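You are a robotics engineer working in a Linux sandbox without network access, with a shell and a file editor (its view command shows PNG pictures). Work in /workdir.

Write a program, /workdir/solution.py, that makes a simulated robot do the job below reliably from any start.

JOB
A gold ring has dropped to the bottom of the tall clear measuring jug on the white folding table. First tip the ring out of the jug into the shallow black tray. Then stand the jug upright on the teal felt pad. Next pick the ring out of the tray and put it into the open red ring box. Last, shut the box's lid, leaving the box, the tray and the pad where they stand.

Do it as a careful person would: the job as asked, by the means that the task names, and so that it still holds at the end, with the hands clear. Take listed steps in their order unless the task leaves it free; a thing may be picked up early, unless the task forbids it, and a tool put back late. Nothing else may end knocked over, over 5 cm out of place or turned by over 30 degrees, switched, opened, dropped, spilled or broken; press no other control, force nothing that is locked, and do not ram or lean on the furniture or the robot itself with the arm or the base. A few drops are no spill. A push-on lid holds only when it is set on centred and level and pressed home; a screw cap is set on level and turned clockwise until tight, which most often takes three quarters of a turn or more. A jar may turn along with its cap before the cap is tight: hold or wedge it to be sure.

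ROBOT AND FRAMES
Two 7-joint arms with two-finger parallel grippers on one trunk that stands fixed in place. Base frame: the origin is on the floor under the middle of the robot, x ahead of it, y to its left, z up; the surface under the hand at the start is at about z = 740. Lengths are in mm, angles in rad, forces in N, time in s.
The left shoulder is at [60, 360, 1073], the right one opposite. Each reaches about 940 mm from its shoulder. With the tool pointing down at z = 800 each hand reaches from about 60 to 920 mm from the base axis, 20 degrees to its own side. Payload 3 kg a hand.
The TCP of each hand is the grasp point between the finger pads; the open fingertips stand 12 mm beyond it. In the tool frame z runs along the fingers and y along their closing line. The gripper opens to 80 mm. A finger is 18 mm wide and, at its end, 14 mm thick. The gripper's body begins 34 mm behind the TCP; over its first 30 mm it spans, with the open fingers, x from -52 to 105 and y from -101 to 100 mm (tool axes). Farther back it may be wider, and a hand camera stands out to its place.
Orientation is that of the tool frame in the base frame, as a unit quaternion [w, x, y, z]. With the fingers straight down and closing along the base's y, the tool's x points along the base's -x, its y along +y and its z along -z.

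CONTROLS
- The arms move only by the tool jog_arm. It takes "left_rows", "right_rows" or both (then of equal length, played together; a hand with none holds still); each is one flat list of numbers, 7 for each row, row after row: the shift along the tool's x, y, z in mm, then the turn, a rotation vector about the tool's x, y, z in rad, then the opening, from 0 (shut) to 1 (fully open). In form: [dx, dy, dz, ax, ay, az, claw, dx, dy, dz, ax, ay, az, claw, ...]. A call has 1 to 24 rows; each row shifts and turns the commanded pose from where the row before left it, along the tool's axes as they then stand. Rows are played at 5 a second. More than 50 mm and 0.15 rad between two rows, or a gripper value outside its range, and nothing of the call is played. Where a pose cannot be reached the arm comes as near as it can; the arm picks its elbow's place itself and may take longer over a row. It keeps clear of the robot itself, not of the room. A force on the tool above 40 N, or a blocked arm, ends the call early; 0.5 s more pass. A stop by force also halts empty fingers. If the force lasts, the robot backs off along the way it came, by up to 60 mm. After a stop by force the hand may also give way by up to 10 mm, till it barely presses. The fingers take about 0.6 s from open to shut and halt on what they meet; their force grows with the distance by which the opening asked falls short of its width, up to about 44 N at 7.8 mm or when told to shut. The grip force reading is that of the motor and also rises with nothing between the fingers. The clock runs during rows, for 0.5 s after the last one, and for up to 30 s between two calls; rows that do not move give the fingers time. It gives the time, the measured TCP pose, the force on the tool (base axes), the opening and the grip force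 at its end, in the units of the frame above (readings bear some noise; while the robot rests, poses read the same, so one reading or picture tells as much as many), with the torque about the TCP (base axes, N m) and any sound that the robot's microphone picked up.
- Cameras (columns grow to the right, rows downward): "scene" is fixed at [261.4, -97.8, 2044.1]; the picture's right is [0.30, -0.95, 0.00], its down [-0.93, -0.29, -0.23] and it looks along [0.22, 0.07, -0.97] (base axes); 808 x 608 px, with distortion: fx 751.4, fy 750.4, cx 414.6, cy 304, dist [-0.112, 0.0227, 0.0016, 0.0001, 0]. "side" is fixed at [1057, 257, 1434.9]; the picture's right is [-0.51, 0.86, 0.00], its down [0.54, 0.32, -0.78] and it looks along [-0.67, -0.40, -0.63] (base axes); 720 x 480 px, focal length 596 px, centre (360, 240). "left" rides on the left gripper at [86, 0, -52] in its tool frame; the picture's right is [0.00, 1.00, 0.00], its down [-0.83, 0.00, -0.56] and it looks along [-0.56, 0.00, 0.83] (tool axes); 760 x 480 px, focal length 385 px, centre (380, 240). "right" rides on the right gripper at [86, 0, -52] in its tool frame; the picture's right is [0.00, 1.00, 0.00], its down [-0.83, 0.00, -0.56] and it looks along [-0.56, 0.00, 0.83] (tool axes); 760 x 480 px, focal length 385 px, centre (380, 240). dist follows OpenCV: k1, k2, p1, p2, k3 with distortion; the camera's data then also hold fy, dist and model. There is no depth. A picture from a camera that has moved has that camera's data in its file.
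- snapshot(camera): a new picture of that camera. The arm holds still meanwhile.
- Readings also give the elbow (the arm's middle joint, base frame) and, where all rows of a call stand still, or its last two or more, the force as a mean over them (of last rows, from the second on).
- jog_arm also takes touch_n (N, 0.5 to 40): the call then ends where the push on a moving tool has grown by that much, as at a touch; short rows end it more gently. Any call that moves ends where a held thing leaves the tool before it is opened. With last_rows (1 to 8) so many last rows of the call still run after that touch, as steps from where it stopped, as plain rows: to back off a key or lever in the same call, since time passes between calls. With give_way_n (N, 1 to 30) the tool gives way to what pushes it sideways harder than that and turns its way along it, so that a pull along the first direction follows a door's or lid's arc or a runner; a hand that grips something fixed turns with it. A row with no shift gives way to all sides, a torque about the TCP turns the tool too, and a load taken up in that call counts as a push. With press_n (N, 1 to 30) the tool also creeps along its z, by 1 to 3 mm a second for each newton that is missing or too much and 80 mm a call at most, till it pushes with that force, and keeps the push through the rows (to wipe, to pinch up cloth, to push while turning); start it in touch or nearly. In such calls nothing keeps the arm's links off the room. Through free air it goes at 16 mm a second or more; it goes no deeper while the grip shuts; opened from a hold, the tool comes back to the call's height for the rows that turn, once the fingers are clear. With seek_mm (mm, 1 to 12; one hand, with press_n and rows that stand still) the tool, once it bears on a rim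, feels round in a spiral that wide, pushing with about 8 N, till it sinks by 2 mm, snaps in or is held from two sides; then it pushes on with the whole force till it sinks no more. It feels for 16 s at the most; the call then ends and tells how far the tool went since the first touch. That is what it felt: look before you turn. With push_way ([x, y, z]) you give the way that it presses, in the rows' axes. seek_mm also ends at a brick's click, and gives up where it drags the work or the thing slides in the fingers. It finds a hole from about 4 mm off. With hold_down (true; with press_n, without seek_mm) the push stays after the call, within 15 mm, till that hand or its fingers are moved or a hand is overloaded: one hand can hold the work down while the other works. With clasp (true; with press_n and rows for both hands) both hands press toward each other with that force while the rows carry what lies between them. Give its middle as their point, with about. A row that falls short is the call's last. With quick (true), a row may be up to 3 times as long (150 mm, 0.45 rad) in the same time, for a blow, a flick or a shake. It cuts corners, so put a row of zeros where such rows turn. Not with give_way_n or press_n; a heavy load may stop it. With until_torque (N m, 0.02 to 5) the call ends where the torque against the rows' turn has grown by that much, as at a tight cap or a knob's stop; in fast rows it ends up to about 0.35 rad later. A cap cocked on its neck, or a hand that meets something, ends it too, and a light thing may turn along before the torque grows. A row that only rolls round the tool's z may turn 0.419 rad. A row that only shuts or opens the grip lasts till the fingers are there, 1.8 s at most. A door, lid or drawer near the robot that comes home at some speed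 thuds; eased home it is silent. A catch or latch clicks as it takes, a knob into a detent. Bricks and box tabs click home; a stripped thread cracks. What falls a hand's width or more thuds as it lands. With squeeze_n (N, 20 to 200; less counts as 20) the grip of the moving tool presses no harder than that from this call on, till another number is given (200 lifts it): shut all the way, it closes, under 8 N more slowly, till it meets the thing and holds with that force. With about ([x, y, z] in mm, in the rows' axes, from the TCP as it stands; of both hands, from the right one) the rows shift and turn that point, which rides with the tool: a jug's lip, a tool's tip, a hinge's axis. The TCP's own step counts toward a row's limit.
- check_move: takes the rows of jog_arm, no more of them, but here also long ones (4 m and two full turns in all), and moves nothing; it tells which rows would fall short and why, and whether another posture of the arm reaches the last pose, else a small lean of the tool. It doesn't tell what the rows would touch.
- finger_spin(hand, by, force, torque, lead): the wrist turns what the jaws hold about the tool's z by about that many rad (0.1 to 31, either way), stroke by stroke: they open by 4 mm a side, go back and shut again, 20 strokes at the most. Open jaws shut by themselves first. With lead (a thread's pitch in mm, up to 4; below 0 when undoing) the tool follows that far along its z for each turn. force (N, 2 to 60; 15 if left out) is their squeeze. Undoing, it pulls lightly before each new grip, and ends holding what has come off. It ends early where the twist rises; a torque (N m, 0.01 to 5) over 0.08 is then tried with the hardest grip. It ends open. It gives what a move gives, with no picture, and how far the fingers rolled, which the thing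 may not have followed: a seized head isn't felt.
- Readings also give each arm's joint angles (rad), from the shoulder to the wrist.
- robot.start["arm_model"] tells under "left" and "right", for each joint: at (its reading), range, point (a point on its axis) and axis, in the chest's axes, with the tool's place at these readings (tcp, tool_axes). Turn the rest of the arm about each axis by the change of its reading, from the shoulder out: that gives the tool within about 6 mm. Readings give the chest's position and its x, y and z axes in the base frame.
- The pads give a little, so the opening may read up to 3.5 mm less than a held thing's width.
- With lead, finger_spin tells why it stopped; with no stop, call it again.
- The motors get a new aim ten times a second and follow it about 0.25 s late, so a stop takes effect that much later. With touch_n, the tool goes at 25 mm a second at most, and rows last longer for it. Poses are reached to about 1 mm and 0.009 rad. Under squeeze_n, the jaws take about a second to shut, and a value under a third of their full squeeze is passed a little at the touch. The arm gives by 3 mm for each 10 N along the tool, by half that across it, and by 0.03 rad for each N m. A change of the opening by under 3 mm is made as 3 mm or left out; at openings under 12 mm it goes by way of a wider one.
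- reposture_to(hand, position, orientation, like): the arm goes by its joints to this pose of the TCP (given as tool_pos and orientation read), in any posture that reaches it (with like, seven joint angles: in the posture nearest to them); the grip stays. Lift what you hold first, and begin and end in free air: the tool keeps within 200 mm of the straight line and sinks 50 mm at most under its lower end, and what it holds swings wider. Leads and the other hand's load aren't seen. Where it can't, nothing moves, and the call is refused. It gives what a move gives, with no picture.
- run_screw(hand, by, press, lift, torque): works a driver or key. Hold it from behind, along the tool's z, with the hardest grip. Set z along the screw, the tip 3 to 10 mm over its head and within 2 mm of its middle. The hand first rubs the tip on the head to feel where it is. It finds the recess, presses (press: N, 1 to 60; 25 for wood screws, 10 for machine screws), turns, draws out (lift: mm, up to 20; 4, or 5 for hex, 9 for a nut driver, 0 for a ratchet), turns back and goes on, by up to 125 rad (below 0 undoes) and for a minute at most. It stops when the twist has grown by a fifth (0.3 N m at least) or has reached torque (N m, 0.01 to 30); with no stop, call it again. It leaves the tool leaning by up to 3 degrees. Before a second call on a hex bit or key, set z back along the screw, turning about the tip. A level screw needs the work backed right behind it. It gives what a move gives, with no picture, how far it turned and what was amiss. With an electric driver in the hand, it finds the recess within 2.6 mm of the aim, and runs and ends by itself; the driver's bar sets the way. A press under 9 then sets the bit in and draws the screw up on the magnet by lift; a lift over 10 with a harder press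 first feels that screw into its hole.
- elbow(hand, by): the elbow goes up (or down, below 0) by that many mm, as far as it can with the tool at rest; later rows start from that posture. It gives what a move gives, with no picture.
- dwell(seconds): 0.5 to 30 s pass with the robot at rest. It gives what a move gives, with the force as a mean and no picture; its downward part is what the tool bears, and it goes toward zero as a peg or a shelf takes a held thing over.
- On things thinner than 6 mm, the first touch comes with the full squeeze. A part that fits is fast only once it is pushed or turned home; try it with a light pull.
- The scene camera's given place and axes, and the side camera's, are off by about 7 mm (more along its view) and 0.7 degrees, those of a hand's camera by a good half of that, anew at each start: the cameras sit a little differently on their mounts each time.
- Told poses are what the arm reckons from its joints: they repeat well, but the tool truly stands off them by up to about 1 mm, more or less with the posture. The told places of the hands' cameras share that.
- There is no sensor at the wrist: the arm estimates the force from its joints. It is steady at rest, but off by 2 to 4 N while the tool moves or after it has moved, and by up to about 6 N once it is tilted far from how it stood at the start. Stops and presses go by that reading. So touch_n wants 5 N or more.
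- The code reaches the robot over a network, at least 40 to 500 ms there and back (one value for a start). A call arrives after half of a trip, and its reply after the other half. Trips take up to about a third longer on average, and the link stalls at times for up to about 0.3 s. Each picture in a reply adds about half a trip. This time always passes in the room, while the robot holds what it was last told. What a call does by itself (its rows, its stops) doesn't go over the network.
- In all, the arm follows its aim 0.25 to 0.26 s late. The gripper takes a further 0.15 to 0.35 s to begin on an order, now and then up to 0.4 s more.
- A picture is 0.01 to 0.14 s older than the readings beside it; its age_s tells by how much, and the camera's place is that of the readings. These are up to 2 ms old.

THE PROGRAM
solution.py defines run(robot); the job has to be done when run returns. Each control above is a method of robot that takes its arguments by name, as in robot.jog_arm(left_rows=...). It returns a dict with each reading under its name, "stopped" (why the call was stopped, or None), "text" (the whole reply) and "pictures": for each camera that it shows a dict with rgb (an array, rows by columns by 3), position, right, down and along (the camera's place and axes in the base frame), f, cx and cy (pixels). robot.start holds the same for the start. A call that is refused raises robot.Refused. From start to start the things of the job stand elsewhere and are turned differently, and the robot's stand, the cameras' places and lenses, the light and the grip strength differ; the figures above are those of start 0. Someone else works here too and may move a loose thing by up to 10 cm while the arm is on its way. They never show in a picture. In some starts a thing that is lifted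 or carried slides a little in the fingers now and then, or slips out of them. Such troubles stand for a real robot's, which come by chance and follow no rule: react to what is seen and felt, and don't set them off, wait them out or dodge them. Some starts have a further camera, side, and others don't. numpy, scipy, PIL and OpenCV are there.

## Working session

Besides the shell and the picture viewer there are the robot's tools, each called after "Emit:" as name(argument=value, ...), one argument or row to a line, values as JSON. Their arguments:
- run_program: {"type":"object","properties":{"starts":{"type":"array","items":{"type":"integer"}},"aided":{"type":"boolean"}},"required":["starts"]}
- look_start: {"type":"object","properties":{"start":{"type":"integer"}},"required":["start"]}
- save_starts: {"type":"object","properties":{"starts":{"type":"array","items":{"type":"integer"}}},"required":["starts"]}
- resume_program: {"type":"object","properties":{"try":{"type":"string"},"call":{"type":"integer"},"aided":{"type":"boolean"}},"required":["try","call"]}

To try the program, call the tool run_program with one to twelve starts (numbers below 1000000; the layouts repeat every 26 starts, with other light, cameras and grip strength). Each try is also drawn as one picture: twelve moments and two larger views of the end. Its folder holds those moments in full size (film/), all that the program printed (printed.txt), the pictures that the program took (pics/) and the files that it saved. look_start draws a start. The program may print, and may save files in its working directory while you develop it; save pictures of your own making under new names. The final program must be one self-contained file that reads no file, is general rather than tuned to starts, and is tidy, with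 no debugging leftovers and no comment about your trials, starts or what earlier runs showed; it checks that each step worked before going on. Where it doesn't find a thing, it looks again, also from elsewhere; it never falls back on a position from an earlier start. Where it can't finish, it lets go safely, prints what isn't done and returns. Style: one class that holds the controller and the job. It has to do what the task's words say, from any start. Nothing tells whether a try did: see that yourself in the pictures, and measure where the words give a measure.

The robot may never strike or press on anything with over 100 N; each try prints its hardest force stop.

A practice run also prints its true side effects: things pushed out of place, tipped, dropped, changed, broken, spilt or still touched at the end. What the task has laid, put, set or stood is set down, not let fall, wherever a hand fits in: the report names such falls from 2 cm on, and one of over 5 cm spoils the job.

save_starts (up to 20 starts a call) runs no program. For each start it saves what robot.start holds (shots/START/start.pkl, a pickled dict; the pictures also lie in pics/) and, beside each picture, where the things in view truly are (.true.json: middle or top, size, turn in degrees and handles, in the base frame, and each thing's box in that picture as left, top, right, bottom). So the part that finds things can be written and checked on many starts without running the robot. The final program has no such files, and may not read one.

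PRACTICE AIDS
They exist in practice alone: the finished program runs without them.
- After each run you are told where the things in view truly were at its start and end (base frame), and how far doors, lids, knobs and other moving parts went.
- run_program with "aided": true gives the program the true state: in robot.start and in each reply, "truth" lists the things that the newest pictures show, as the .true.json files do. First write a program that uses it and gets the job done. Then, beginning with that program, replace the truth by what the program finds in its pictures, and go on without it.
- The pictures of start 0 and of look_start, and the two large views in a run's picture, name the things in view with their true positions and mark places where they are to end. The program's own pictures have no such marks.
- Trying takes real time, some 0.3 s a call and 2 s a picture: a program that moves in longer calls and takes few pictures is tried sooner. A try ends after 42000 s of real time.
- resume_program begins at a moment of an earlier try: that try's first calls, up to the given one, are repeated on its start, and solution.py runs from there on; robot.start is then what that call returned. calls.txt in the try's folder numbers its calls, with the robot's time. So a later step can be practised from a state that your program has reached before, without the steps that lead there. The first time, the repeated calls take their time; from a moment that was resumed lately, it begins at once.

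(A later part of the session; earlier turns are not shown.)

```bash
cd /workdir && cat src/a_head.py src/b_vision.py
```

```text
"""Tip a ring from a jug into a tray, stand the jug on its pad, box the ring and shut the box.

Lengths are in mm and angles in rad. A pose is a 4 x 4 matrix in the base frame, a place is
(x, y, yaw) on the table, and a pixel is the complex number column + row * 1j.
"""
import copy
import itertools
import math
from collections import Counter
from types import SimpleNamespace

import cv2
import numpy as np
from scipy.ndimage import maximum_filter
from scipy.optimize import least_squares
from scipy.spatial import cKDTree
from scipy.spatial.transform import Rotation

X, Y, Z = np.eye(3)
DEG = math.pi / 180
HANDS = ("right", "left")
OTHER = {"left": "right", "right": "left"}
TABLE = 740.0
AREA = (150.0, 1050.0, -650.0, 450.0)

# The things, each in its own frame with z = 0 on the table. The jug's spout, the box's hinge
# and the long sides of tray and pad lie along x.
JUG_RIM, JUG_FOOT, JUG_HEIGHT, HANDLE_WIDTH = 60.0, 47.0, 120.0, 22.0
JUG_LIP = np.array([71.0, 0.0, JUG_HEIGHT])
JUG_HOLD = np.array([-93.0, 0.0, 105.0])
PAD_HALF, PAD_TOP = (75.0, 55.0), 6.5
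TRAY_HALF, TRAY_RIM, TRAY_FLOOR = (99.0, 59.0), 24.0, 4.0
BOX_HALF, BOX_RIM, BOX_FLOOR = 30.0, 28.0, 12.0
HINGE = np.array([31.0, 0.0, BOX_RIM])
LID_OPEN, LID_STEEP, LID_LENGTH, LID_THICK = 100 * DEG, 50 * DEG, 61.0, 18.0
CLASP_TIP, CLASP_SPAN, CLASP_HALF = 66.7, (2.0, 6.7), 8.0
RING_OUTER, RING_INNER, RING_HEIGHT = 11.6, 7.8, 8.0
BULK = {"jug": [((-62, -62, 0), (72, 62, 122)), ((-103, -12, 20), (-55, 12, 115))],
        "pad": [((-75, -55, 0), (75, 55, 8))],
        "tray": [((-100, -60, 0), (100, 60, 25))],
        "box": [((-30, -30, 0), (30, 30, 30)), ((28, -30, 25), (60, 30, 94))]}

# The hand, in the tool frame.
TIP, FINGER_HALF, FINGER_THICK, FULL_OPENING = 12.0, 9.0, 14.0, 80.0
CAMERA = np.array([[0.0, -0.827, -0.5622, 86.0],
                   [1.0, 0.0, 0.0, 0.0],
                   [0.0, -0.5622, 0.827, -52.0],
                   [0.0, 0.0, 0.0, 1.0]])
HAND_BLOCKS = np.array([[(-32, -102, -105), (32, 102, -34)],
                        [(-52, -18, -80), (-27, 18, -44)],
                        [(70, -24, -79), (106, 24, -48)],
                        [(25, -24, -105), (85, 24, -72)],
                        [(-50, -50, -160), (50, 50, -105)],
                        [(0, -70, -150), (95, 70, -115)]], float)


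# ---------------------------------------------------------------------------------- geometry

def frame(position=(0, 0, 0), turn=(0, 0, 0)):
    pose = np.eye(4)
    pose[:3, :3] = cv2.Rodrigues(np.asarray(turn, float))[0]
    pose[:3, 3] = position
    return pose


def spin(turn):
    return frame(turn=turn)


def on_table(place, height=0.0):
    return frame((place[0], place[1], TABLE + height), place[2] * Z)


def place_of(pose):
    return np.r_[pose[:2, 3], math.atan2(pose[1, 0], pose[0, 0])]


def within(place, half, point):
    """Whether a point lies over the rectangle with these half sides that stands at a place."""
    return (np.abs(unapply(on_table(place), point)[:2]) < half).all()


def pointing_down(yaw, lean=(0, 0, 0)):
    """The tool with its camera on the side opposite to yaw, then turned by the vector lean."""
    return spin(lean) @ spin(yaw * Z) @ spin(math.pi * Y)


def apply(pose, points):
    return np.asarray(points, float) @ pose[:3, :3].T + pose[:3, 3]


def unapply(pose, points):
    return (np.asarray(points, float) - pose[:3, 3]) @ pose[:3, :3]


def heading(angle):
    return np.stack([np.cos(angle), np.sin(angle), np.zeros_like(angle)], -1)


def grid(*axes):
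    return np.array(list(itertools.product(*axes)), float)


def between(start, end, share):
    """Poses part of the way from start to end; both are stacks of poses."""
    turns = Rotation.from_matrix(end[:, :3, :3] @ start[:, :3, :3].transpose(0, 2, 1))
    poses = start + share * (end - start)
    poses[:, :3, :3] = Rotation.from_rotvec(share * turns.as_rotvec()).as_matrix() @ start[:, :3, :3]
    return poses


def apart(start, end):
    """The distance and the angle between poses, or between stacks of them."""
    trace = (start[..., :3, :3] * end[..., :3, :3]).sum((-1, -2))
    return (np.linalg.norm(end[..., :3, 3] - start[..., :3, 3], axis=-1),
            np.arccos(np.clip((trace - 1) / 2, -1, 1)))


def rounded(half, radius, height):
    """The corner points of a level rectangle with round corners, anticlockwise."""
    angles = np.repeat(np.arange(4), 4) * math.pi / 2 + np.tile(np.arange(4), 4) * math.pi / 6
    corners = np.repeat([(1, 1), (-1, 1), (-1, -1), (1, -1)], 4, 0) * np.subtract(half, radius)
    return np.c_[corners, np.full(16, height)] + radius * heading(angles)


def slab(half, radius, bottom, top, bevel_below, bevel_above):
    """The corner points of a block with round corners and rounded edges below and above."""
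    layers = []
    for angle in (0, math.pi / 4, math.pi / 2):
        for height, bevel, inward in ((bottom, bevel_below, 1), (top, bevel_above, -1)):
            inset = bevel * (1 - math.cos(angle))
            layers.append(rounded(np.subtract(half, inset), radius - inset,
                                  height + inward * bevel * (1 - math.sin(angle))))
    return np.vstack(layers)


def strokes(corners, spacing, closed=True):
    """Evenly spread points along a line through the corners, and the line's direction at each."""
    corners = np.vstack([corners, corners[:1]]) if closed else np.asarray(corners, float)
    legs = np.diff(corners, axis=0)
    lengths = np.linalg.norm(legs, axis=1) + 1e-9
    ends = np.cumsum(lengths)
    along = np.arange(spacing / 2, ends[-1], spacing)
    leg = np.searchsorted(ends, along)
    directions = legs[leg] / lengths[leg, None]
    return corners[leg + 1] - directions * (ends[leg] - along)[:, None], directions


def circle(radius, height, start=0.0, end=2 * math.pi):
    return radius * heading(np.linspace(start, end, 48)) + height * Z


def lid_frame(angle):
    """In this frame the lid reaches from its hinge along -x and is thick along z."""
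    return frame(HINGE, angle * Y)


def solids(kind, lid=LID_OPEN):
    """The convex parts that make up the look of pad, tray or box."""
    if kind == "pad":
        return [slab(PAD_HALF, 7.7, 0, 6.8, 3, 3)]
    if kind == "tray":
        return [slab(TRAY_HALF, 10.5, 0, 23.5, 6.5, 0)]
    shell = slab((29.4, 29.8), 7.5, 1.7, 16.5, 5.2, 5.9) - 32.1 * X
    return [slab((29.9, 29.9), 7.9, 0, 27.5, 5.3, 1), apply(lid_frame(lid), shell)]


def jug_lines():
    """The rim with its spout, and both sides of the handle."""
    lines = [np.vstack([JUG_LIP, circle(JUG_RIM, JUG_HEIGHT, 28 * DEG, 332 * DEG), JUG_LIP])]
    for side in (-HANDLE_WIDTH / 2, HANDLE_WIDTH / 2):
        lines.append([(-62, side, 108), (-82, side, 108), (-92, side, 103), (-96, side, 92)])
    return lines


def finger_blocks(opening):
    """The tip and the wider root of each finger, as lowest and highest corners."""
    inner = opening / 2
    blocks = np.array([[(-FINGER_HALF, inner, -6), (FINGER_HALF, inner + FINGER_THICK, TIP)],
                       [(-11, inner, -34), (11, inner + 25, -8)]])
    return np.vstack([blocks, np.sort(blocks * (1, -1, 1), axis=1)])


# ------------------------------------------------------------------------------------ vision

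def project(view, points):
    local = unapply(view.pose, points)
    depth = np.maximum(local[..., 2], 1e-3)
    return (local[..., 0] + 1j * local[..., 1]) / depth * view.focus + view.centre


def sample(image, pixels):
    """The image's values at a 2-d array of pixels, and zero outside of it."""
    where = np.clip(np.dstack([pixels.real, pixels.imag]), -9, 9999).astype(np.float32)
    if np.iscomplexobj(image):
        return cv2.remap(image[..., None].view(np.float32), where, None, cv2.INTER_LINEAR) @ (1, 1j)
    return cv2.remap(image, where, None, cv2.INTER_LINEAR)


def polygon(pixels):
    return np.c_[pixels.real, pixels.imag].astype(np.float32)


def cover(view, pose, block):
    """Mark the part of a view that shows a block as not free."""
    corners = project(view, apply(pose, grid(*(block + [[-1.5], [1.5]]).T)))
    cv2.fillConvexPoly(view.free, cv2.convexHull(polygon(corners)).astype(np.int32), 0)


def make_view(picture, tool, opening, mount):
    """A hand camera's picture with its white balanced, its pose, and the part free of fingers."""
    rgb = picture["rgb"].astype(np.float32)
    view = SimpleNamespace(pose=tool @ mount, focus=picture["f"], free=np.ones(rgb.shape[:2], np.float32),
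                           centre=complex(picture["cx"] - 0.5, picture["cy"] - 0.5))
    for block in finger_blocks(opening):
        cover(view, tool, block)
    colours = rgb[::4, ::4][view.free[::4, ::4] > 0]
    light = colours.min(1)
    white = np.median(colours[light >= 0.8 * np.percentile(light, 95)], axis=0)
    view.rgb = rgb / np.maximum(white, 1)
    return view


def calibrate(picture, opening):
    """The camera's pose on the hand, from where it shows the dark tips of the open fingers."""
    view = make_view(picture, np.eye(4), opening, CAMERA)
    grey = cv2.GaussianBlur(picture["rgb"].astype(np.float32).mean(2), (0, 0), 0.7)
    seams = []
    for side in (-1, 1):
        seams.append((side, grid([8.8], [side * (opening / 2 + 9.4)], np.linspace(-3, 8, 12))))
        seams.append((side, grid(np.linspace(-7, 7, 12), [side * (opening / 2 + 8.55)], [-4.93])))
    points = np.vstack([seam for _, seam in seams])

    def pixels(error):
        view.pose = frame(error[:3]) @ frame(CAMERA[:3, 3], error[3:]) @ frame(-CAMERA[:3, 3]) @ CAMERA
        return project(view, points)

    normals = []
    for (side, _), line in zip(seams, pixels(np.zeros(6)).reshape(4, -1)):
        normal = 1j * (line[-1] - line[0]) / abs(line[-1] - line[0])
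        normals += [normal * np.sign(normal.real) * side] * len(line)
    normals = np.array(normals)
    spread = np.repeat([3.0, 0.004], 3)
    shifts = grid(*[np.arange(-9, 9.1, 1.0)] * 3)
    lines = np.array([pixels(np.r_[shift, 0, 0, 0]) for shift in shifts])
    dark = np.log(grey + 20)
    step = np.minimum(sample(dark, lines + 3 * normals) - sample(dark, lines - 3 * normals), 0.5)
    error = np.r_[shifts[np.argmax(step.mean(1) - 3e-4 * (shifts ** 2).sum(1))], 0, 0, 0]
    for reach in (6, 4):
        offsets = np.arange(-reach, reach + 0.1, 0.25)
        profile = sample(grey, pixels(error)[:, None] + normals[:, None] * offsets)
        rise = profile[:, 4:] - profile[:, :-4]
        rise = np.maximum(rise - 0.6 * rise.max(1, keepdims=True), 0) + 1e-9
        edges = pixels(error) + normals * (rise @ offsets[2:-2]) / rise.sum(1)
        error = least_squares(lambda e: np.r_[((pixels(e) - edges) / normals).real / 2, e / spread],
                              error, x_scale=spread, loss="soft_l1").x
    pixels(error)
    return view.pose


def plan_points(area, step, height):
    """A level grid of points with x down its rows and y along its columns."""
    xs, ys = np.meshgrid(np.arange(area[0], area[1], step), np.arange(area[2], area[3], step),
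                         indexing="ij")
    return np.dstack([xs, ys, np.full_like(xs, height)])


def peaks(score, window, count):
    tops = np.argwhere(score == maximum_filter(score, window))
    return [tuple(top) for top in tops[np.argsort(-score[tuple(tops.T)])[:count]]]


def tint(view, kind):
    """A one-channel picture in which the thing stands out."""
    red, green, blue = np.moveaxis(view.rgb, 2, 0)
    if kind == "pad":
        return np.minimum(green, blue) - red
    if kind == "box":
        return red - green - 2 * np.abs(green - blue)
    if kind == "ring":
        return np.minimum(red - blue, 2 * (green - blue)) / (red + 0.08)
    return -0.4 * np.log(view.rgb.mean(2) + 0.1)


def edge_field(image, free, blur, kind):
    """Edge directions as complex numbers of size up to 1. Clear glass has no darker side, so for
    the jug their angles are doubled, and much fainter edges count."""
    smooth = cv2.GaussianBlur(image, (0, 0), blur)
    slope = (cv2.Sobel(smooth, -1, 1, 0) + 1j * cv2.Sobel(smooth, -1, 0, 1)) * (blur / 8)
    size = np.abs(slope) + 1e-9
    if kind == "jug":
        return (free * slope ** 2 / (size * (size + 0.003))).astype(np.complex64)
    return (free * slope / (size + 0.02)).astype(np.complex64)


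def outline(view, kind, place, lid):
    """Points and directions, in the thing's frame, of the edges that the view should show."""
    if kind == "jug":
        lines = [strokes(line, spacing, False) for line, spacing in zip(jug_lines(), (4, 1.5, 1.5))]
        return [np.vstack(part) for part in zip(*lines)]
    pose = on_table(place)
    parts = solids(kind, lid)
    shown = [polygon(project(view, apply(pose, part))) for part in parts]
    hulls = [cv2.convexHull(corners, returnPoints=False)[:, 0] for corners in shown]
    lines = []
    for index, part in enumerate(parts):
        points, directions = strokes(part[hulls[index]], 4)
        bare = np.ones(len(points), bool)
        if len(parts) == 2:
            cover = shown[1 - index][hulls[1 - index]]
            bare = np.array([cv2.pointPolygonTest(cover, pixel, True) < -2
                             for pixel in polygon(project(view, apply(pose, points))).tolist()])
        lines.append((points[bare], directions[bare]))
    return [np.vstack(part) for part in zip(*lines)]


def agreement(view, field, kind, places, lid, share):
    """How well the picture's edges bear out the thing at each of some neighbouring places.
    It costs nothing that part of the outline is out of sight, as long as this share is seen."""
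    points, directions = outline(view, kind, places.mean(0), lid)
    if len(points) < 20:
        return np.zeros(len(places))
    poses = np.array([on_table(place) for place in places])

    def pixels(local):
        return project(view, local @ poses[:, :3, :3].transpose(0, 2, 1) + poses[:, None, :3, 3])

    here = pixels(points)
    inward = 1j * (pixels(points + directions) - here)
    inward /= np.abs(inward) + 1e-9
    fit = (sample(field, here) * inward.conj() ** (2 if kind == "jug" else 1)).real
    return fit.mean(1) / max(sample(view.free, here).mean(), share)


def guesses(view, kind):
    """Rough places at which the picture, seen as a plan, has an outline like the thing's top."""
    top, step, yaws, count = {
        "jug": (circle(JUG_RIM, JUG_HEIGHT), 2.0, [0.0], 3),
        "pad": (rounded(PAD_HALF, 8, 5), 4.0, np.arange(0, 180, 7.5) * DEG, 2),
        "tray": (rounded(TRAY_HALF, 10, 18), 4.0, np.arange(0, 180, 5) * DEG, 5),
        "box": (rounded((BOX_HALF, BOX_HALF), 8, 22), 4.0, np.arange(0, 90, 15) * DEG, 3)}[kind]
    plan = plan_points(AREA, step, TABLE + top[0, 2])
    pixels = project(view, plan)
    free = cv2.erode(sample(view.free, pixels), np.ones((7, 7)))
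    field = edge_field(sample(cv2.GaussianBlur(tint(view, kind), (0, 0), 0.8), pixels), free, 1.0, kind)
    points, directions = strokes(top, step)
    reach = int(np.linalg.norm(points[:, :2], axis=1).max() / step) + 2
    scores = []
    for yaw in yaws:
        cells = np.round(apply(spin(yaw * Z), points)[:, :2] / step).astype(int) + reach
        inward = apply(spin((yaw + math.pi / 2) * Z), directions) @ (1j, 1, 0)
        kernel = np.zeros((2 * reach + 1,) * 2, np.complex64)
        kernel[tuple(cells.T)] = inward ** (2 if kind == "jug" else 1)
        scores.append(sum(cv2.filter2D(part(field).copy(), -1, part(kernel).copy(),
                                       borderType=cv2.BORDER_CONSTANT) for part in (np.real, np.imag)))
    scores = np.array(scores)
    return [np.r_[plan[cell][:2], yaws[scores.argmax(0)[cell]]]
            for cell in peaks(scores.max(0), int(40 / step), count)]


def refine(view, kind, starts, lid, share=0.9):
    """The score (0 to 1) and the place of the best match near any of some starting places."""
    image = tint(view, kind)
    pixel = np.linalg.norm(on_table(starts[0])[:3, 3] - view.pose[:3, 3]) / view.focus
    size = {"box": 45.0, "jug": 70.0}.get(kind, 100.0)
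    for step in (3.0, 1.2, 0.4):
        blur = max(step / pixel, 1.0)
        field = edge_field(image, view.free, min(blur, 1.5) if kind == "jug" else blur, kind)
        moves = grid(*[np.arange(-2, 3) * step] * 3) / (1, 1, size)
        scores = np.array([agreement(view, field, kind, start + moves, lid, share) for start in starts])
        start, move = np.unravel_index(scores.argmax(), scores.shape)
        starts = [starts[start] + moves[move]]
    return scores.max(), starts[0]


def find_thing(view, kind, lid=LID_OPEN):
    """The score and the place of the best match for jug, pad, tray or box anywhere in the view."""
    turns = np.arange(0, 360, 15 if kind in ("jug", "box") else 360) * DEG
    return max((refine(view, kind, guess + np.outer(turns, Z), lid) for guess in guesses(view, kind)),
               key=lambda match: match[0])
```

```bash
cd /workdir && cat src/c_vision2.py src/d_arm.py src/e_paths.py
```

```text
def fit_ring(view, gold, spot, floor):
    """The ring, flat or on its edge, whose shape best matches the gold near a spot on a floor,
    with the way in which its green gem points."""
    step, size = 0.5, 40
    centre = np.r_[spot[:2], TABLE + floor + RING_HEIGHT]
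    plan = plan_points(np.repeat(spot[:2], 2) + 32 * np.array([-1, 1, -1, 1]), step, centre[2])
    seen = sample(gold, project(view, plan))
    radius, angle, height = grid(np.linspace(RING_INNER, RING_OUTER, 9), np.arange(0, 360, 2) * DEG,
                                 np.linspace(-0.5, 0.5, 9) * RING_HEIGHT).T
    body = radius[:, None] * heading(angle) + height[:, None] * Z
    eye, rings = view.pose[:3, 3], []
    for axis in [Z, *heading(np.arange(0, 180, 12) * DEG)]:
        flat = axis[2] == 1
        middle = np.r_[spot[:2], TABLE + floor + (RING_HEIGHT / 2 if flat else RING_OUTER)]
        rays = apply(frame(middle, np.cross(Z, axis) * math.pi / 2), body) - eye
        shadow = eye + rays * (centre[2] - eye[2]) / rays[:, 2:]
        cells = np.clip(np.round((shadow - centre)[:, :2] / step).astype(int) + size, 0, 2 * size)
        shape = np.zeros((2 * size + 1,) * 2, np.float32)
        np.maximum.at(shape, tuple(cells.T), np.where(rays[:, 2] > rays[:, 2].max() - 1 - 99 * (not flat), 1, 0.6))
        shape = cv2.GaussianBlur(cv2.morphologyEx(shape, cv2.MORPH_CLOSE, np.ones((3, 3))), (0, 0), 1.5)
        scores = cv2.matchTemplate(seen, shape, cv2.TM_CCOEFF_NORMED)
        row, column = np.unravel_index(scores.argmax(), scores.shape)
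        shift = (plan[row + size, column + size] - centre) * (middle[2] - eye[2]) / (centre[2] - eye[2])
        rings.append(SimpleNamespace(score=scores.max(), middle=middle + shift, axis=axis, flat=flat, floor=floor))
    ring = max(rings, key=lambda ring: ring.score)
    ways = heading(np.arange(0, 360, 10) * DEG)
    green = sample(view.rgb[..., 1] - view.rgb[..., 0], project(view, ring.middle + ways[:, None] * [[13], [14.5]]))
    ring.gem = ways[green.sum(1).argmax()]
    return ring


def find_rings(view, spot, reach, floor):
    """The rings that the view shows on a level floor around a spot, the best match first."""
    plan = plan_points(np.repeat(spot[:2], 2) + reach * np.array([-1, 1, -1, 1]), 1.0, TABLE + floor + RING_HEIGHT)
    gold = np.clip(cv2.GaussianBlur(tint(view, "ring"), (0, 0), 0.6) * view.free, 0, 0.4)
    patches = (sample(gold, project(view, plan)) > 0.22).astype(np.uint8)
    _, _, sizes, middles = cv2.connectedComponentsWithStats(cv2.morphologyEx(patches, cv2.MORPH_CLOSE, np.ones((9, 9))))
    rings = [fit_ring(view, gold, plan[round(row), round(column)], floor)
             for (*_, width, height, area), (column, row) in zip(sizes[1:], middles[1:])
             if area > 50 and 13 < max(width, height) < 42]
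    return sorted((ring for ring in rings if ring.score > GOOD_MATCH["ring"]), key=lambda ring: -ring.score)


def texture(view):
    """A half-size picture of the fine detail alone, and its camera matrix."""
    light = np.log(cv2.resize(cv2.GaussianBlur(view.rgb, (0, 0), 0.8), None, fx=0.5, fy=0.5,
                              interpolation=cv2.INTER_AREA) + 0.15)
    free = cv2.erode(view.free, np.ones((13, 13)))[::2, ::2]
    detail = (light - cv2.GaussianBlur(light, (0, 0), 2.5)) * free[..., None]
    centre = view.centre / 2 - 0.25 - 0.25j
    return detail, np.array([[view.focus / 2, 0, centre.real], [0, view.focus / 2, centre.imag], [0, 0, 1]])


def relief(views):
    """Points above the table that the first view shows and the others bear out at the same height."""
    def dot(a, b):
        return cv2.blur(cv2.transform(a * b, np.ones((1, 3))), (7, 7))

    (detail, lens), *others = [texture(view) for view in views]
    origin, to_ray = views[0].pose[:3, 3], views[0].pose[:3, :3] @ np.linalg.inv(lens)
    energy = dot(detail, detail)
    drops = 1 / np.linspace(1 / (origin[2] - TABLE - 330), 1 / origin[2], 110)
    likeness = np.ones((len(drops),) + energy.shape, np.float32)
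    for level, drop in enumerate(drops):
        for view, (seen, other_lens) in zip(views[1:], others):
            shift = np.eye(3) - np.outer(origin - view.pose[:3, 3], Z) / drop
            warped = cv2.warpPerspective(seen, other_lens @ view.pose[:3, :3].T @ shift @ to_ray, energy.shape[::-1],
                                         flags=cv2.INTER_LINEAR | cv2.WARP_INVERSE_MAP)
            likeness[level] = np.minimum(likeness[level], 2 * dot(detail, warped) / (energy + dot(warped, warped) + 2e-4))
    best = likeness.argmax(0)
    rivals = np.where(np.abs(np.arange(len(drops))[:, None, None] - best) > 4, likeness, 0).max(0)
    marked = (detail ** 2).sum(2) > 0.5 * energy
    rows, columns = np.nonzero(marked & (likeness.max(0) > np.maximum(rivals + 0.15, 0.6)))
    rays = np.c_[columns, rows, np.ones(len(rows))] @ to_ray.T
    points = origin - rays / rays[:, 2:] * drops[best[rows, columns], None]
    return points[(points[:, 2] > TABLE + 45) & (rays[:, 2] < -0.2)]


def shows_bare(view, points):
    """Whether the view shows nothing but the even white of the table at each point."""
    light = np.log(cv2.GaussianBlur(view.rgb.min(2), (0, 0), 1.5) * view.free + 0.05)
    low, high = cv2.erode(light, np.ones((7, 7))), cv2.dilate(light, np.ones((7, 7)))
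    return sample(np.float32((high - low < 0.06) & (low > -0.5)), project(view, points)[:, None])[:, 0] > 0.5


def find_clutter(views, places):
    """Points on whatever else stands on the table, from views that were taken in threes."""
    for view, (kind, place) in itertools.product(views, places.items()):
        for block in BULK[kind]:
            cover(view, on_table(place), np.array(block))
    clouds = [relief(group[first:] + group[:first])
              for group in zip(views[::3], views[1::3], views[2::3]) for first in range(3)]
    points = np.vstack(clouds)
    votes = sum(cKDTree(cloud).query_ball_point(points, 10, return_length=True) >= 3 for cloud in clouds)
    points = points[votes >= 2]
    points = points[~np.any([shows_bare(view, points) for view in views], 0)]
    points = np.unique(np.round(points / 12), axis=0) * 12
    return points[cKDTree(points).query_ball_point(points, 40, return_length=True) >= 5]


def without(clutter, kind, place):
    """The clutter less the points that lie on a known thing or just over it."""
    local = unapply(on_table(place), clutter)
    return clutter[np.min([block_gap(local, np.add(block, [0 * Z, 50 * Z])) for block in BULK[kind]], 0) > 12]


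def filled(clutter):
    """The points together with all that lies under them."""
    below = (clutter[:, None] - np.arange(0, 400, 12)[:, None] * Z).reshape(-1, 3)
    below = below[(below[:, 2] > TABLE + 20) & (below[:, 2] % 24 == 0)]
    return np.unique(np.vstack([clutter, below]), axis=0)


# ------------------------------------------------------------------------ arms and clearance

def make_arm(model, chest):
    points = apply(chest, model["point"])
    axes = np.array(model["axis"]) @ chest[:3, :3].T
    axes /= np.linalg.norm(axes, axis=1, keepdims=True)
    twists = np.zeros((7, 4, 4))
    twists[:, :3, :3] = np.cross(np.eye(3), axes[:, None])
    twists[:, :3, 3] = np.cross(points, axes)
    tool = frame(model["tcp"], Rotation.from_matrix(np.transpose(model["tool_axes"])).as_rotvec())
    limits = np.array(model["range"], float)
    limits[3, 0] = max(limits[3, 0], 0.65)  # short of a straight elbow
    return SimpleNamespace(zero=np.array(model["at"]), limits=limits, points=points, axes=axes,
                           twists=twists, tool=chest @ tool)


def forward(arm, joints):
    """For a stack of postures: the tool's poses, and each joint's point and axis."""
    motion = np.tile(np.eye(4), (len(joints), 1, 1))
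    points, axes = [], []
    for index, twist in enumerate(arm.twists):
        points.append(motion[:, :3, :3] @ arm.points[index] + motion[:, :3, 3])
        axes.append(motion[:, :3, :3] @ arm.axes[index])
        angle = (joints[:, index] - arm.zero[index])[:, None, None]
        motion = motion @ (np.eye(4) + np.sin(angle) * twist + (1 - np.cos(angle)) * (twist @ twist))
    return motion @ arm.tool, np.stack(points, 1), np.stack(axes, 1)


def inverse(arm, goals, joints, rounds):
    """Postures for the goals, found from those given, and their slack: the angle left to the
    nearest joint limit, or -1 where the goal is out of reach."""
    low, high = arm.limits.T
    for _ in range(rounds):
        tools, points, axes = forward(arm, joints)
        turns = Rotation.from_matrix(goals[:, :3, :3] @ tools[:, :3, :3].transpose(0, 2, 1))
        miss = np.c_[(goals - tools)[:, :3, 3] / 300, turns.as_rotvec()][..., None]
        rates = np.dstack([np.cross(axes, tools[:, None, :3, 3] - points) / 300, axes])
        jacobian = rates.transpose(0, 2, 1)
        ease = 0.1 * (np.maximum(low + 0.5 - joints, 0) - np.maximum(joints - high + 0.5, 0))
        ease[:, 2] -= 0.03 * joints[:, 2]
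        pull = np.linalg.solve(jacobian @ rates + 1e-3 * np.eye(6), miss - jacobian @ ease[..., None])
        step = ease + (rates @ pull)[..., 0]
        joints = np.clip(joints + step / np.maximum(np.abs(step).max(1, keepdims=True) / 0.4, 1), low, high)
    distance, angle = apart(forward(arm, joints)[0], goals)
    slack = np.minimum(joints - low, high - joints).min(1)
    return joints, np.where((distance < 4) & (angle < 0.02), slack, -1.0)


def postures(arm, goals):
    """Elbow-up postures for the goals, and their slack."""
    joints = np.tile([0.0, 0.4, 0.0, 1.8, 0.0, 0.9, 0.0], (len(goals), 1))
    outward = goals[:, :3, 3] - 200 * goals[:, :3, 2] - arm.points[0]
    mirror = np.sign(arm.axes[0, 2])
    joints[:, 0] = mirror * np.arctan2(outward[:, 1], outward[:, 0])
    relative = forward(arm, joints)[0][:, :3, :3].transpose(0, 2, 1) @ goals[:, :3, :3]
    roll = np.arctan2(relative[:, 1, 0] - relative[:, 0, 1], relative[:, 0, 0] + relative[:, 1, 1])
    middle = arm.limits[6].mean()
    joints[:, 6] = (mirror * roll - middle + math.pi) % (2 * math.pi) - math.pi + middle
    return inverse(arm, goals, joints, 25)


def follow(arm, joints, paths):
    """The postures along a stack of paths, each begun in its own posture, and the least slack."""
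    trail, slack = [joints], np.full(len(paths), np.inf)
    for start, end in zip(paths.transpose(1, 0, 2, 3), paths.transpose(1, 0, 2, 3)[1:]):
        distance, angle = apart(start, end)
        steps = int(max(distance.max() / 60, angle.max() / 0.35)) + 1
        for step in range(1, steps + 1):
            joints, left = inverse(arm, between(start, end, step / steps), joints, 4)
            trail.append(joints)
            slack = np.minimum(slack, left)
    return np.stack(trail, 1), slack


def arm_balls(tools, points):
    """Balls (x, y, z, radius) that fill upper arm, forearm and wrist, for a stack of postures."""
    flange = tools[:, :3, 3] - 170 * tools[:, :3, 2]
    wrist = tools[:, :3, 3] - 260 * tools[:, :3, 2]
    forearm = [points[:, 3] + share * (points[:, 4] - points[:, 3]) for share in np.linspace(0, 1, 6)]
    upper = [points[:, 1] + share * (points[:, 3] - points[:, 1]) for share in (0.35, 0.7)]
    centres = np.stack(upper + forearm + [(points[:, 4] + wrist) / 2, wrist, flange], 1)
    return np.dstack([centres, np.full(centres.shape[:2], 65.0)])


def balls(points, radius):
    return np.c_[points, np.full(len(points), radius)]


def thing_balls(kind, place, lid):
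    """Small balls along the edges by which a thing could be struck."""
    if kind == "jug":
        lines = jug_lines() + [circle(radius, height) for radius, height in ((52, 45), (56, 85))]
        lines.append([(-96, 0, 92), (-96, 0, 25)])
        return balls(apply(on_table(place), np.vstack([strokes(line, 10, False)[0] for line in lines])), 5)
    if kind == "tray":
        lines = [rounded(np.subtract(TRAY_HALF, 1), 9, TRAY_RIM - 1)]
    elif kind == "box":
        lines = [rounded((BOX_HALF - 2, BOX_HALF - 2), 4, BOX_RIM - 2)]
    else:
        lines = [rounded((28, 28), 2, thick) - (LID_LENGTH - 30) * X for thick in (2, LID_THICK - 2)]
        lines.append(grid([2 - CLASP_TIP], [-6, 6], [4.5]))
        lines = [apply(lid_frame(lid), line) for line in lines]
    return balls(apply(on_table(place), np.vstack([strokes(line, 4)[0] for line in lines])), 2)


def block_gap(points, block):
    outside = np.abs(points - block.mean(0)) - (block[1] - block[0]) / 2
    return np.linalg.norm(np.maximum(outside, 0), axis=-1) + np.minimum(outside.max(-1), 0)


def jug_gap(points):
    height = points[..., 2]
    radius = JUG_FOOT + (JUG_RIM - JUG_FOOT) * np.clip(height / JUG_HEIGHT, 0, 1)
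    outside = np.stack([np.hypot(points[..., 0], points[..., 1]) - radius, -height, height - JUG_HEIGHT], -1)
    return np.linalg.norm(np.maximum(outside, 0), axis=-1) + np.minimum(outside.max(-1), 0)


def clearance(arm, trail, obstacles, opening, hold):
    """The least gap to the obstacles and the table for each posture. Gaps at the fingers and at
    a held jug count threefold, as these have to come close to things."""
    tools, points, _ = forward(arm, trail)
    corners = np.vstack([grid(*block.T) for block in HAND_BLOCKS])
    gaps = np.minimum((tools[:, 2, :3] @ corners.T).min(1) + tools[:, 2, 3] - TABLE - 25, 50)
    links = arm_balls(tools, points)
    for radius in np.unique(obstacles[:, 3]):
        tree = cKDTree(obstacles[obstacles[:, 3] == radius, :3])
        gaps = np.minimum(gaps, (tree.query(links[..., :3], distance_upper_bound=250)[0] - links[..., 3]).min(1) - radius)
    for first in range(0, len(tools), 200):
        some = tools[first:first + 200]
        local = (obstacles[:, :3] - some[:, None, :3, 3]) @ some[:, :3, :3]
        which, ball = np.nonzero((local ** 2).sum(-1) < (240 + obstacles[:, 3]) ** 2)
        near, radius = local[which, ball], obstacles[ball, 3]
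        found = [block_gap(near, block) - radius for block in HAND_BLOCKS]
        found += [3 * (block_gap(near, block) - radius) for block in finger_blocks(opening)]
        if hold is not None:
            found.append(3 * (jug_gap(apply(hold, near)) - radius))
        np.minimum.at(gaps, first + which, np.min(found, 0))
    return gaps


def whole_arm(arm, joints, hold):
    """Balls that fill an arm, its hand and the jug if it holds one."""
    tools, points, _ = forward(arm, joints[None])
    centres = grid([0, 55], [-60, 0, 60], [-50])
    if hold is not None:
        centres = np.vstack([centres, unapply(hold, grid([-40, 10], [0], [40, 90]))])
    column = np.linspace(points[0, 1], points[0, 1] - 280 * Z, 4)
    return np.vstack([arm_balls(tools, points)[0], balls(apply(tools[0], centres), 65), balls(column, 85)])


def hidden_share(eyes, targets, blockers):
    """For each eye, the share of the targets that lie behind one of the balls."""
    sights = (targets - eyes[:, None])[:, :, None]
    centres = (blockers[:, :3] - eyes[:, None])[:, None]
    along = np.clip((sights * centres).sum(-1) / (sights ** 2).sum(-1), 0, 1)
    return (np.linalg.norm(centres - along[..., None] * sights, axis=-1) < blockers[:, 3]).any(2).mean(1)


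# ------------------------------------------------------------------------------------- paths

def raised(pose, height):
    return frame(height * Z) @ pose


def no_lower(pose, level):
    return raised(pose, max(level - pose[2, 3], 0))


def backed(pose, distance):
    return pose @ frame(-distance * Z)


def leans(*angles):
    """No lean, and each of the angles toward eight sides, as rotation vectors."""
    return [np.zeros(3)] + [angle * DEG * heading(side * math.pi / 4) for angle in angles for side in range(8)]


def aimed(target, distance, yaw, lean):
    """A tool pose whose camera looks down and shows the target above the fingers."""
    camera = spin(lean) @ spin(yaw * Z) @ spin(math.pi * (X + Y) / math.sqrt(2))
    camera[:3, 3] = target - distance * camera[:3, :3] @ (0, -0.13, 1)
    return camera @ np.linalg.inv(CAMERA)


def tilted(spot, yaw, tilt, height):
    """The jug tilted with its lip over the spot and its lowest point this high over the table."""
    lip = height + max(JUG_HEIGHT * math.cos(tilt) - (JUG_LIP[0] - JUG_FOOT) * math.sin(tilt), 0)
    return on_table((spot[0], spot[1], yaw), lip) @ spin(tilt * Y) @ frame(-JUG_LIP)


def pour_path(tray, yaw, lift, extra):
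    """The jug's poses from beside the tray to the steepest tilt. With extra, it stays that many mm
    higher and tips that many degrees farther."""
    along = np.abs(heading(yaw - tray[2])[:2]) + 1e-6
    behind = np.clip(min(TRAY_HALF / along) - 45, 0, 30)
    spot = tray[:2] - behind * heading(yaw)[:2]
    stages = ((45, max(lift, 50)), (75, 42), (88, 28), (98, 16), (108, 11), (120 + extra, 11))
    return [tilted(spot, yaw, tilt * DEG, height + extra) for tilt, height in stages]


def tips_at(tool, opening, spot, height, inward=0.0):
    """The tool, turned as given, with the middle of its fingertips over the spot and their lowest
    corner this high over the table. With inward, the point that far toward the lowest edge is."""
    pose = tool.copy()
    corners = tip_corners(tool, opening)
    lowest = corners[corners[:, 2] < corners[:, 2].min() + 0.5].mean(0)
    point = (1 - inward) * corners.mean(0) + inward * lowest
    pose[:3, 3] = spot[0] - point[0], spot[1] - point[1], TABLE + height - lowest[2]
    return pose


def tip_corners(tool, opening):
    side = opening / 2 + FINGER_THICK
    return grid([-FINGER_HALF, FINGER_HALF], [-side, side], [TIP]) @ tool[:3, :3].T


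def lid_path(tool, start, preload):
    """Poses of the shut fingers, in the box's frame, that take a steep lid half down, or else shut it.

    A push from behind would slide the light box. So the fingertips bear down on a steep lid's end,
    which holds the box on the table, and move as far as the point that they touch. Tips that face
    backward would skid off the clasp: these set their lowest edge on the lid beside it.
    """
    across = np.arange(-28, 29, 1.0)
    skin = np.vstack([grid([-CLASP_TIP], across[np.abs(across) <= CLASP_HALF], np.linspace(*CLASP_SPAN, 5)),
                      grid([-LID_LENGTH], across, np.arange(0, LID_THICK, 1.0)),
                      grid(np.arange(-LID_LENGTH, -15, 1.0), across, [LID_THICK])])
    pose, front = tips_at(tool, 0, (0, 0), -TABLE, 0.5), tip_corners(tool, 0)[:, 0].min()
    if start <= LID_STEEP:
        start, end = start + 12 * DEG, 0.0
        pose[0, 3] = apply(lid_frame(start), (-50, 0, LID_THICK))[0] - front
    elif tool[0, 2] > 0.2 and start > 80 * DEG:
        end = 52 * DEG
        pose = tips_at(tool, 0, apply(lid_frame(start), (-LID_LENGTH, math.copysign(23, tool[1, 2]), 6)), -TABLE, 1.0)
    else:
        end = 32 * DEG
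        pose[0, 3] = max(apply(lid_frame(start), skin), key=lambda point: point[2])[0] - front - 6
    path = []
    angles, step = np.linspace(start, end, round((start - end) / (4 * DEG)) + 1, retstep=True)
    for angle in angles:
        points = apply(lid_frame(angle), skin)
        local = unapply(pose, points)
        rise = (local[:, 2] - TIP) / pose[2, 2]
        under = (np.abs(local[:, :2] - np.outer(rise, pose[2, :2])) <= (FINGER_HALF, FINGER_THICK)).all(1)
        if not under.any():
            return []
        touch = np.argmax(np.where(under, rise, -np.inf))
        path.append(raised(pose, rise[touch] - np.interp(angle, (65 * DEG, 82 * DEG), (0, preload))))
        pose[0, 3] += (points[touch, 2] - HINGE[2]) * step
    return path
```

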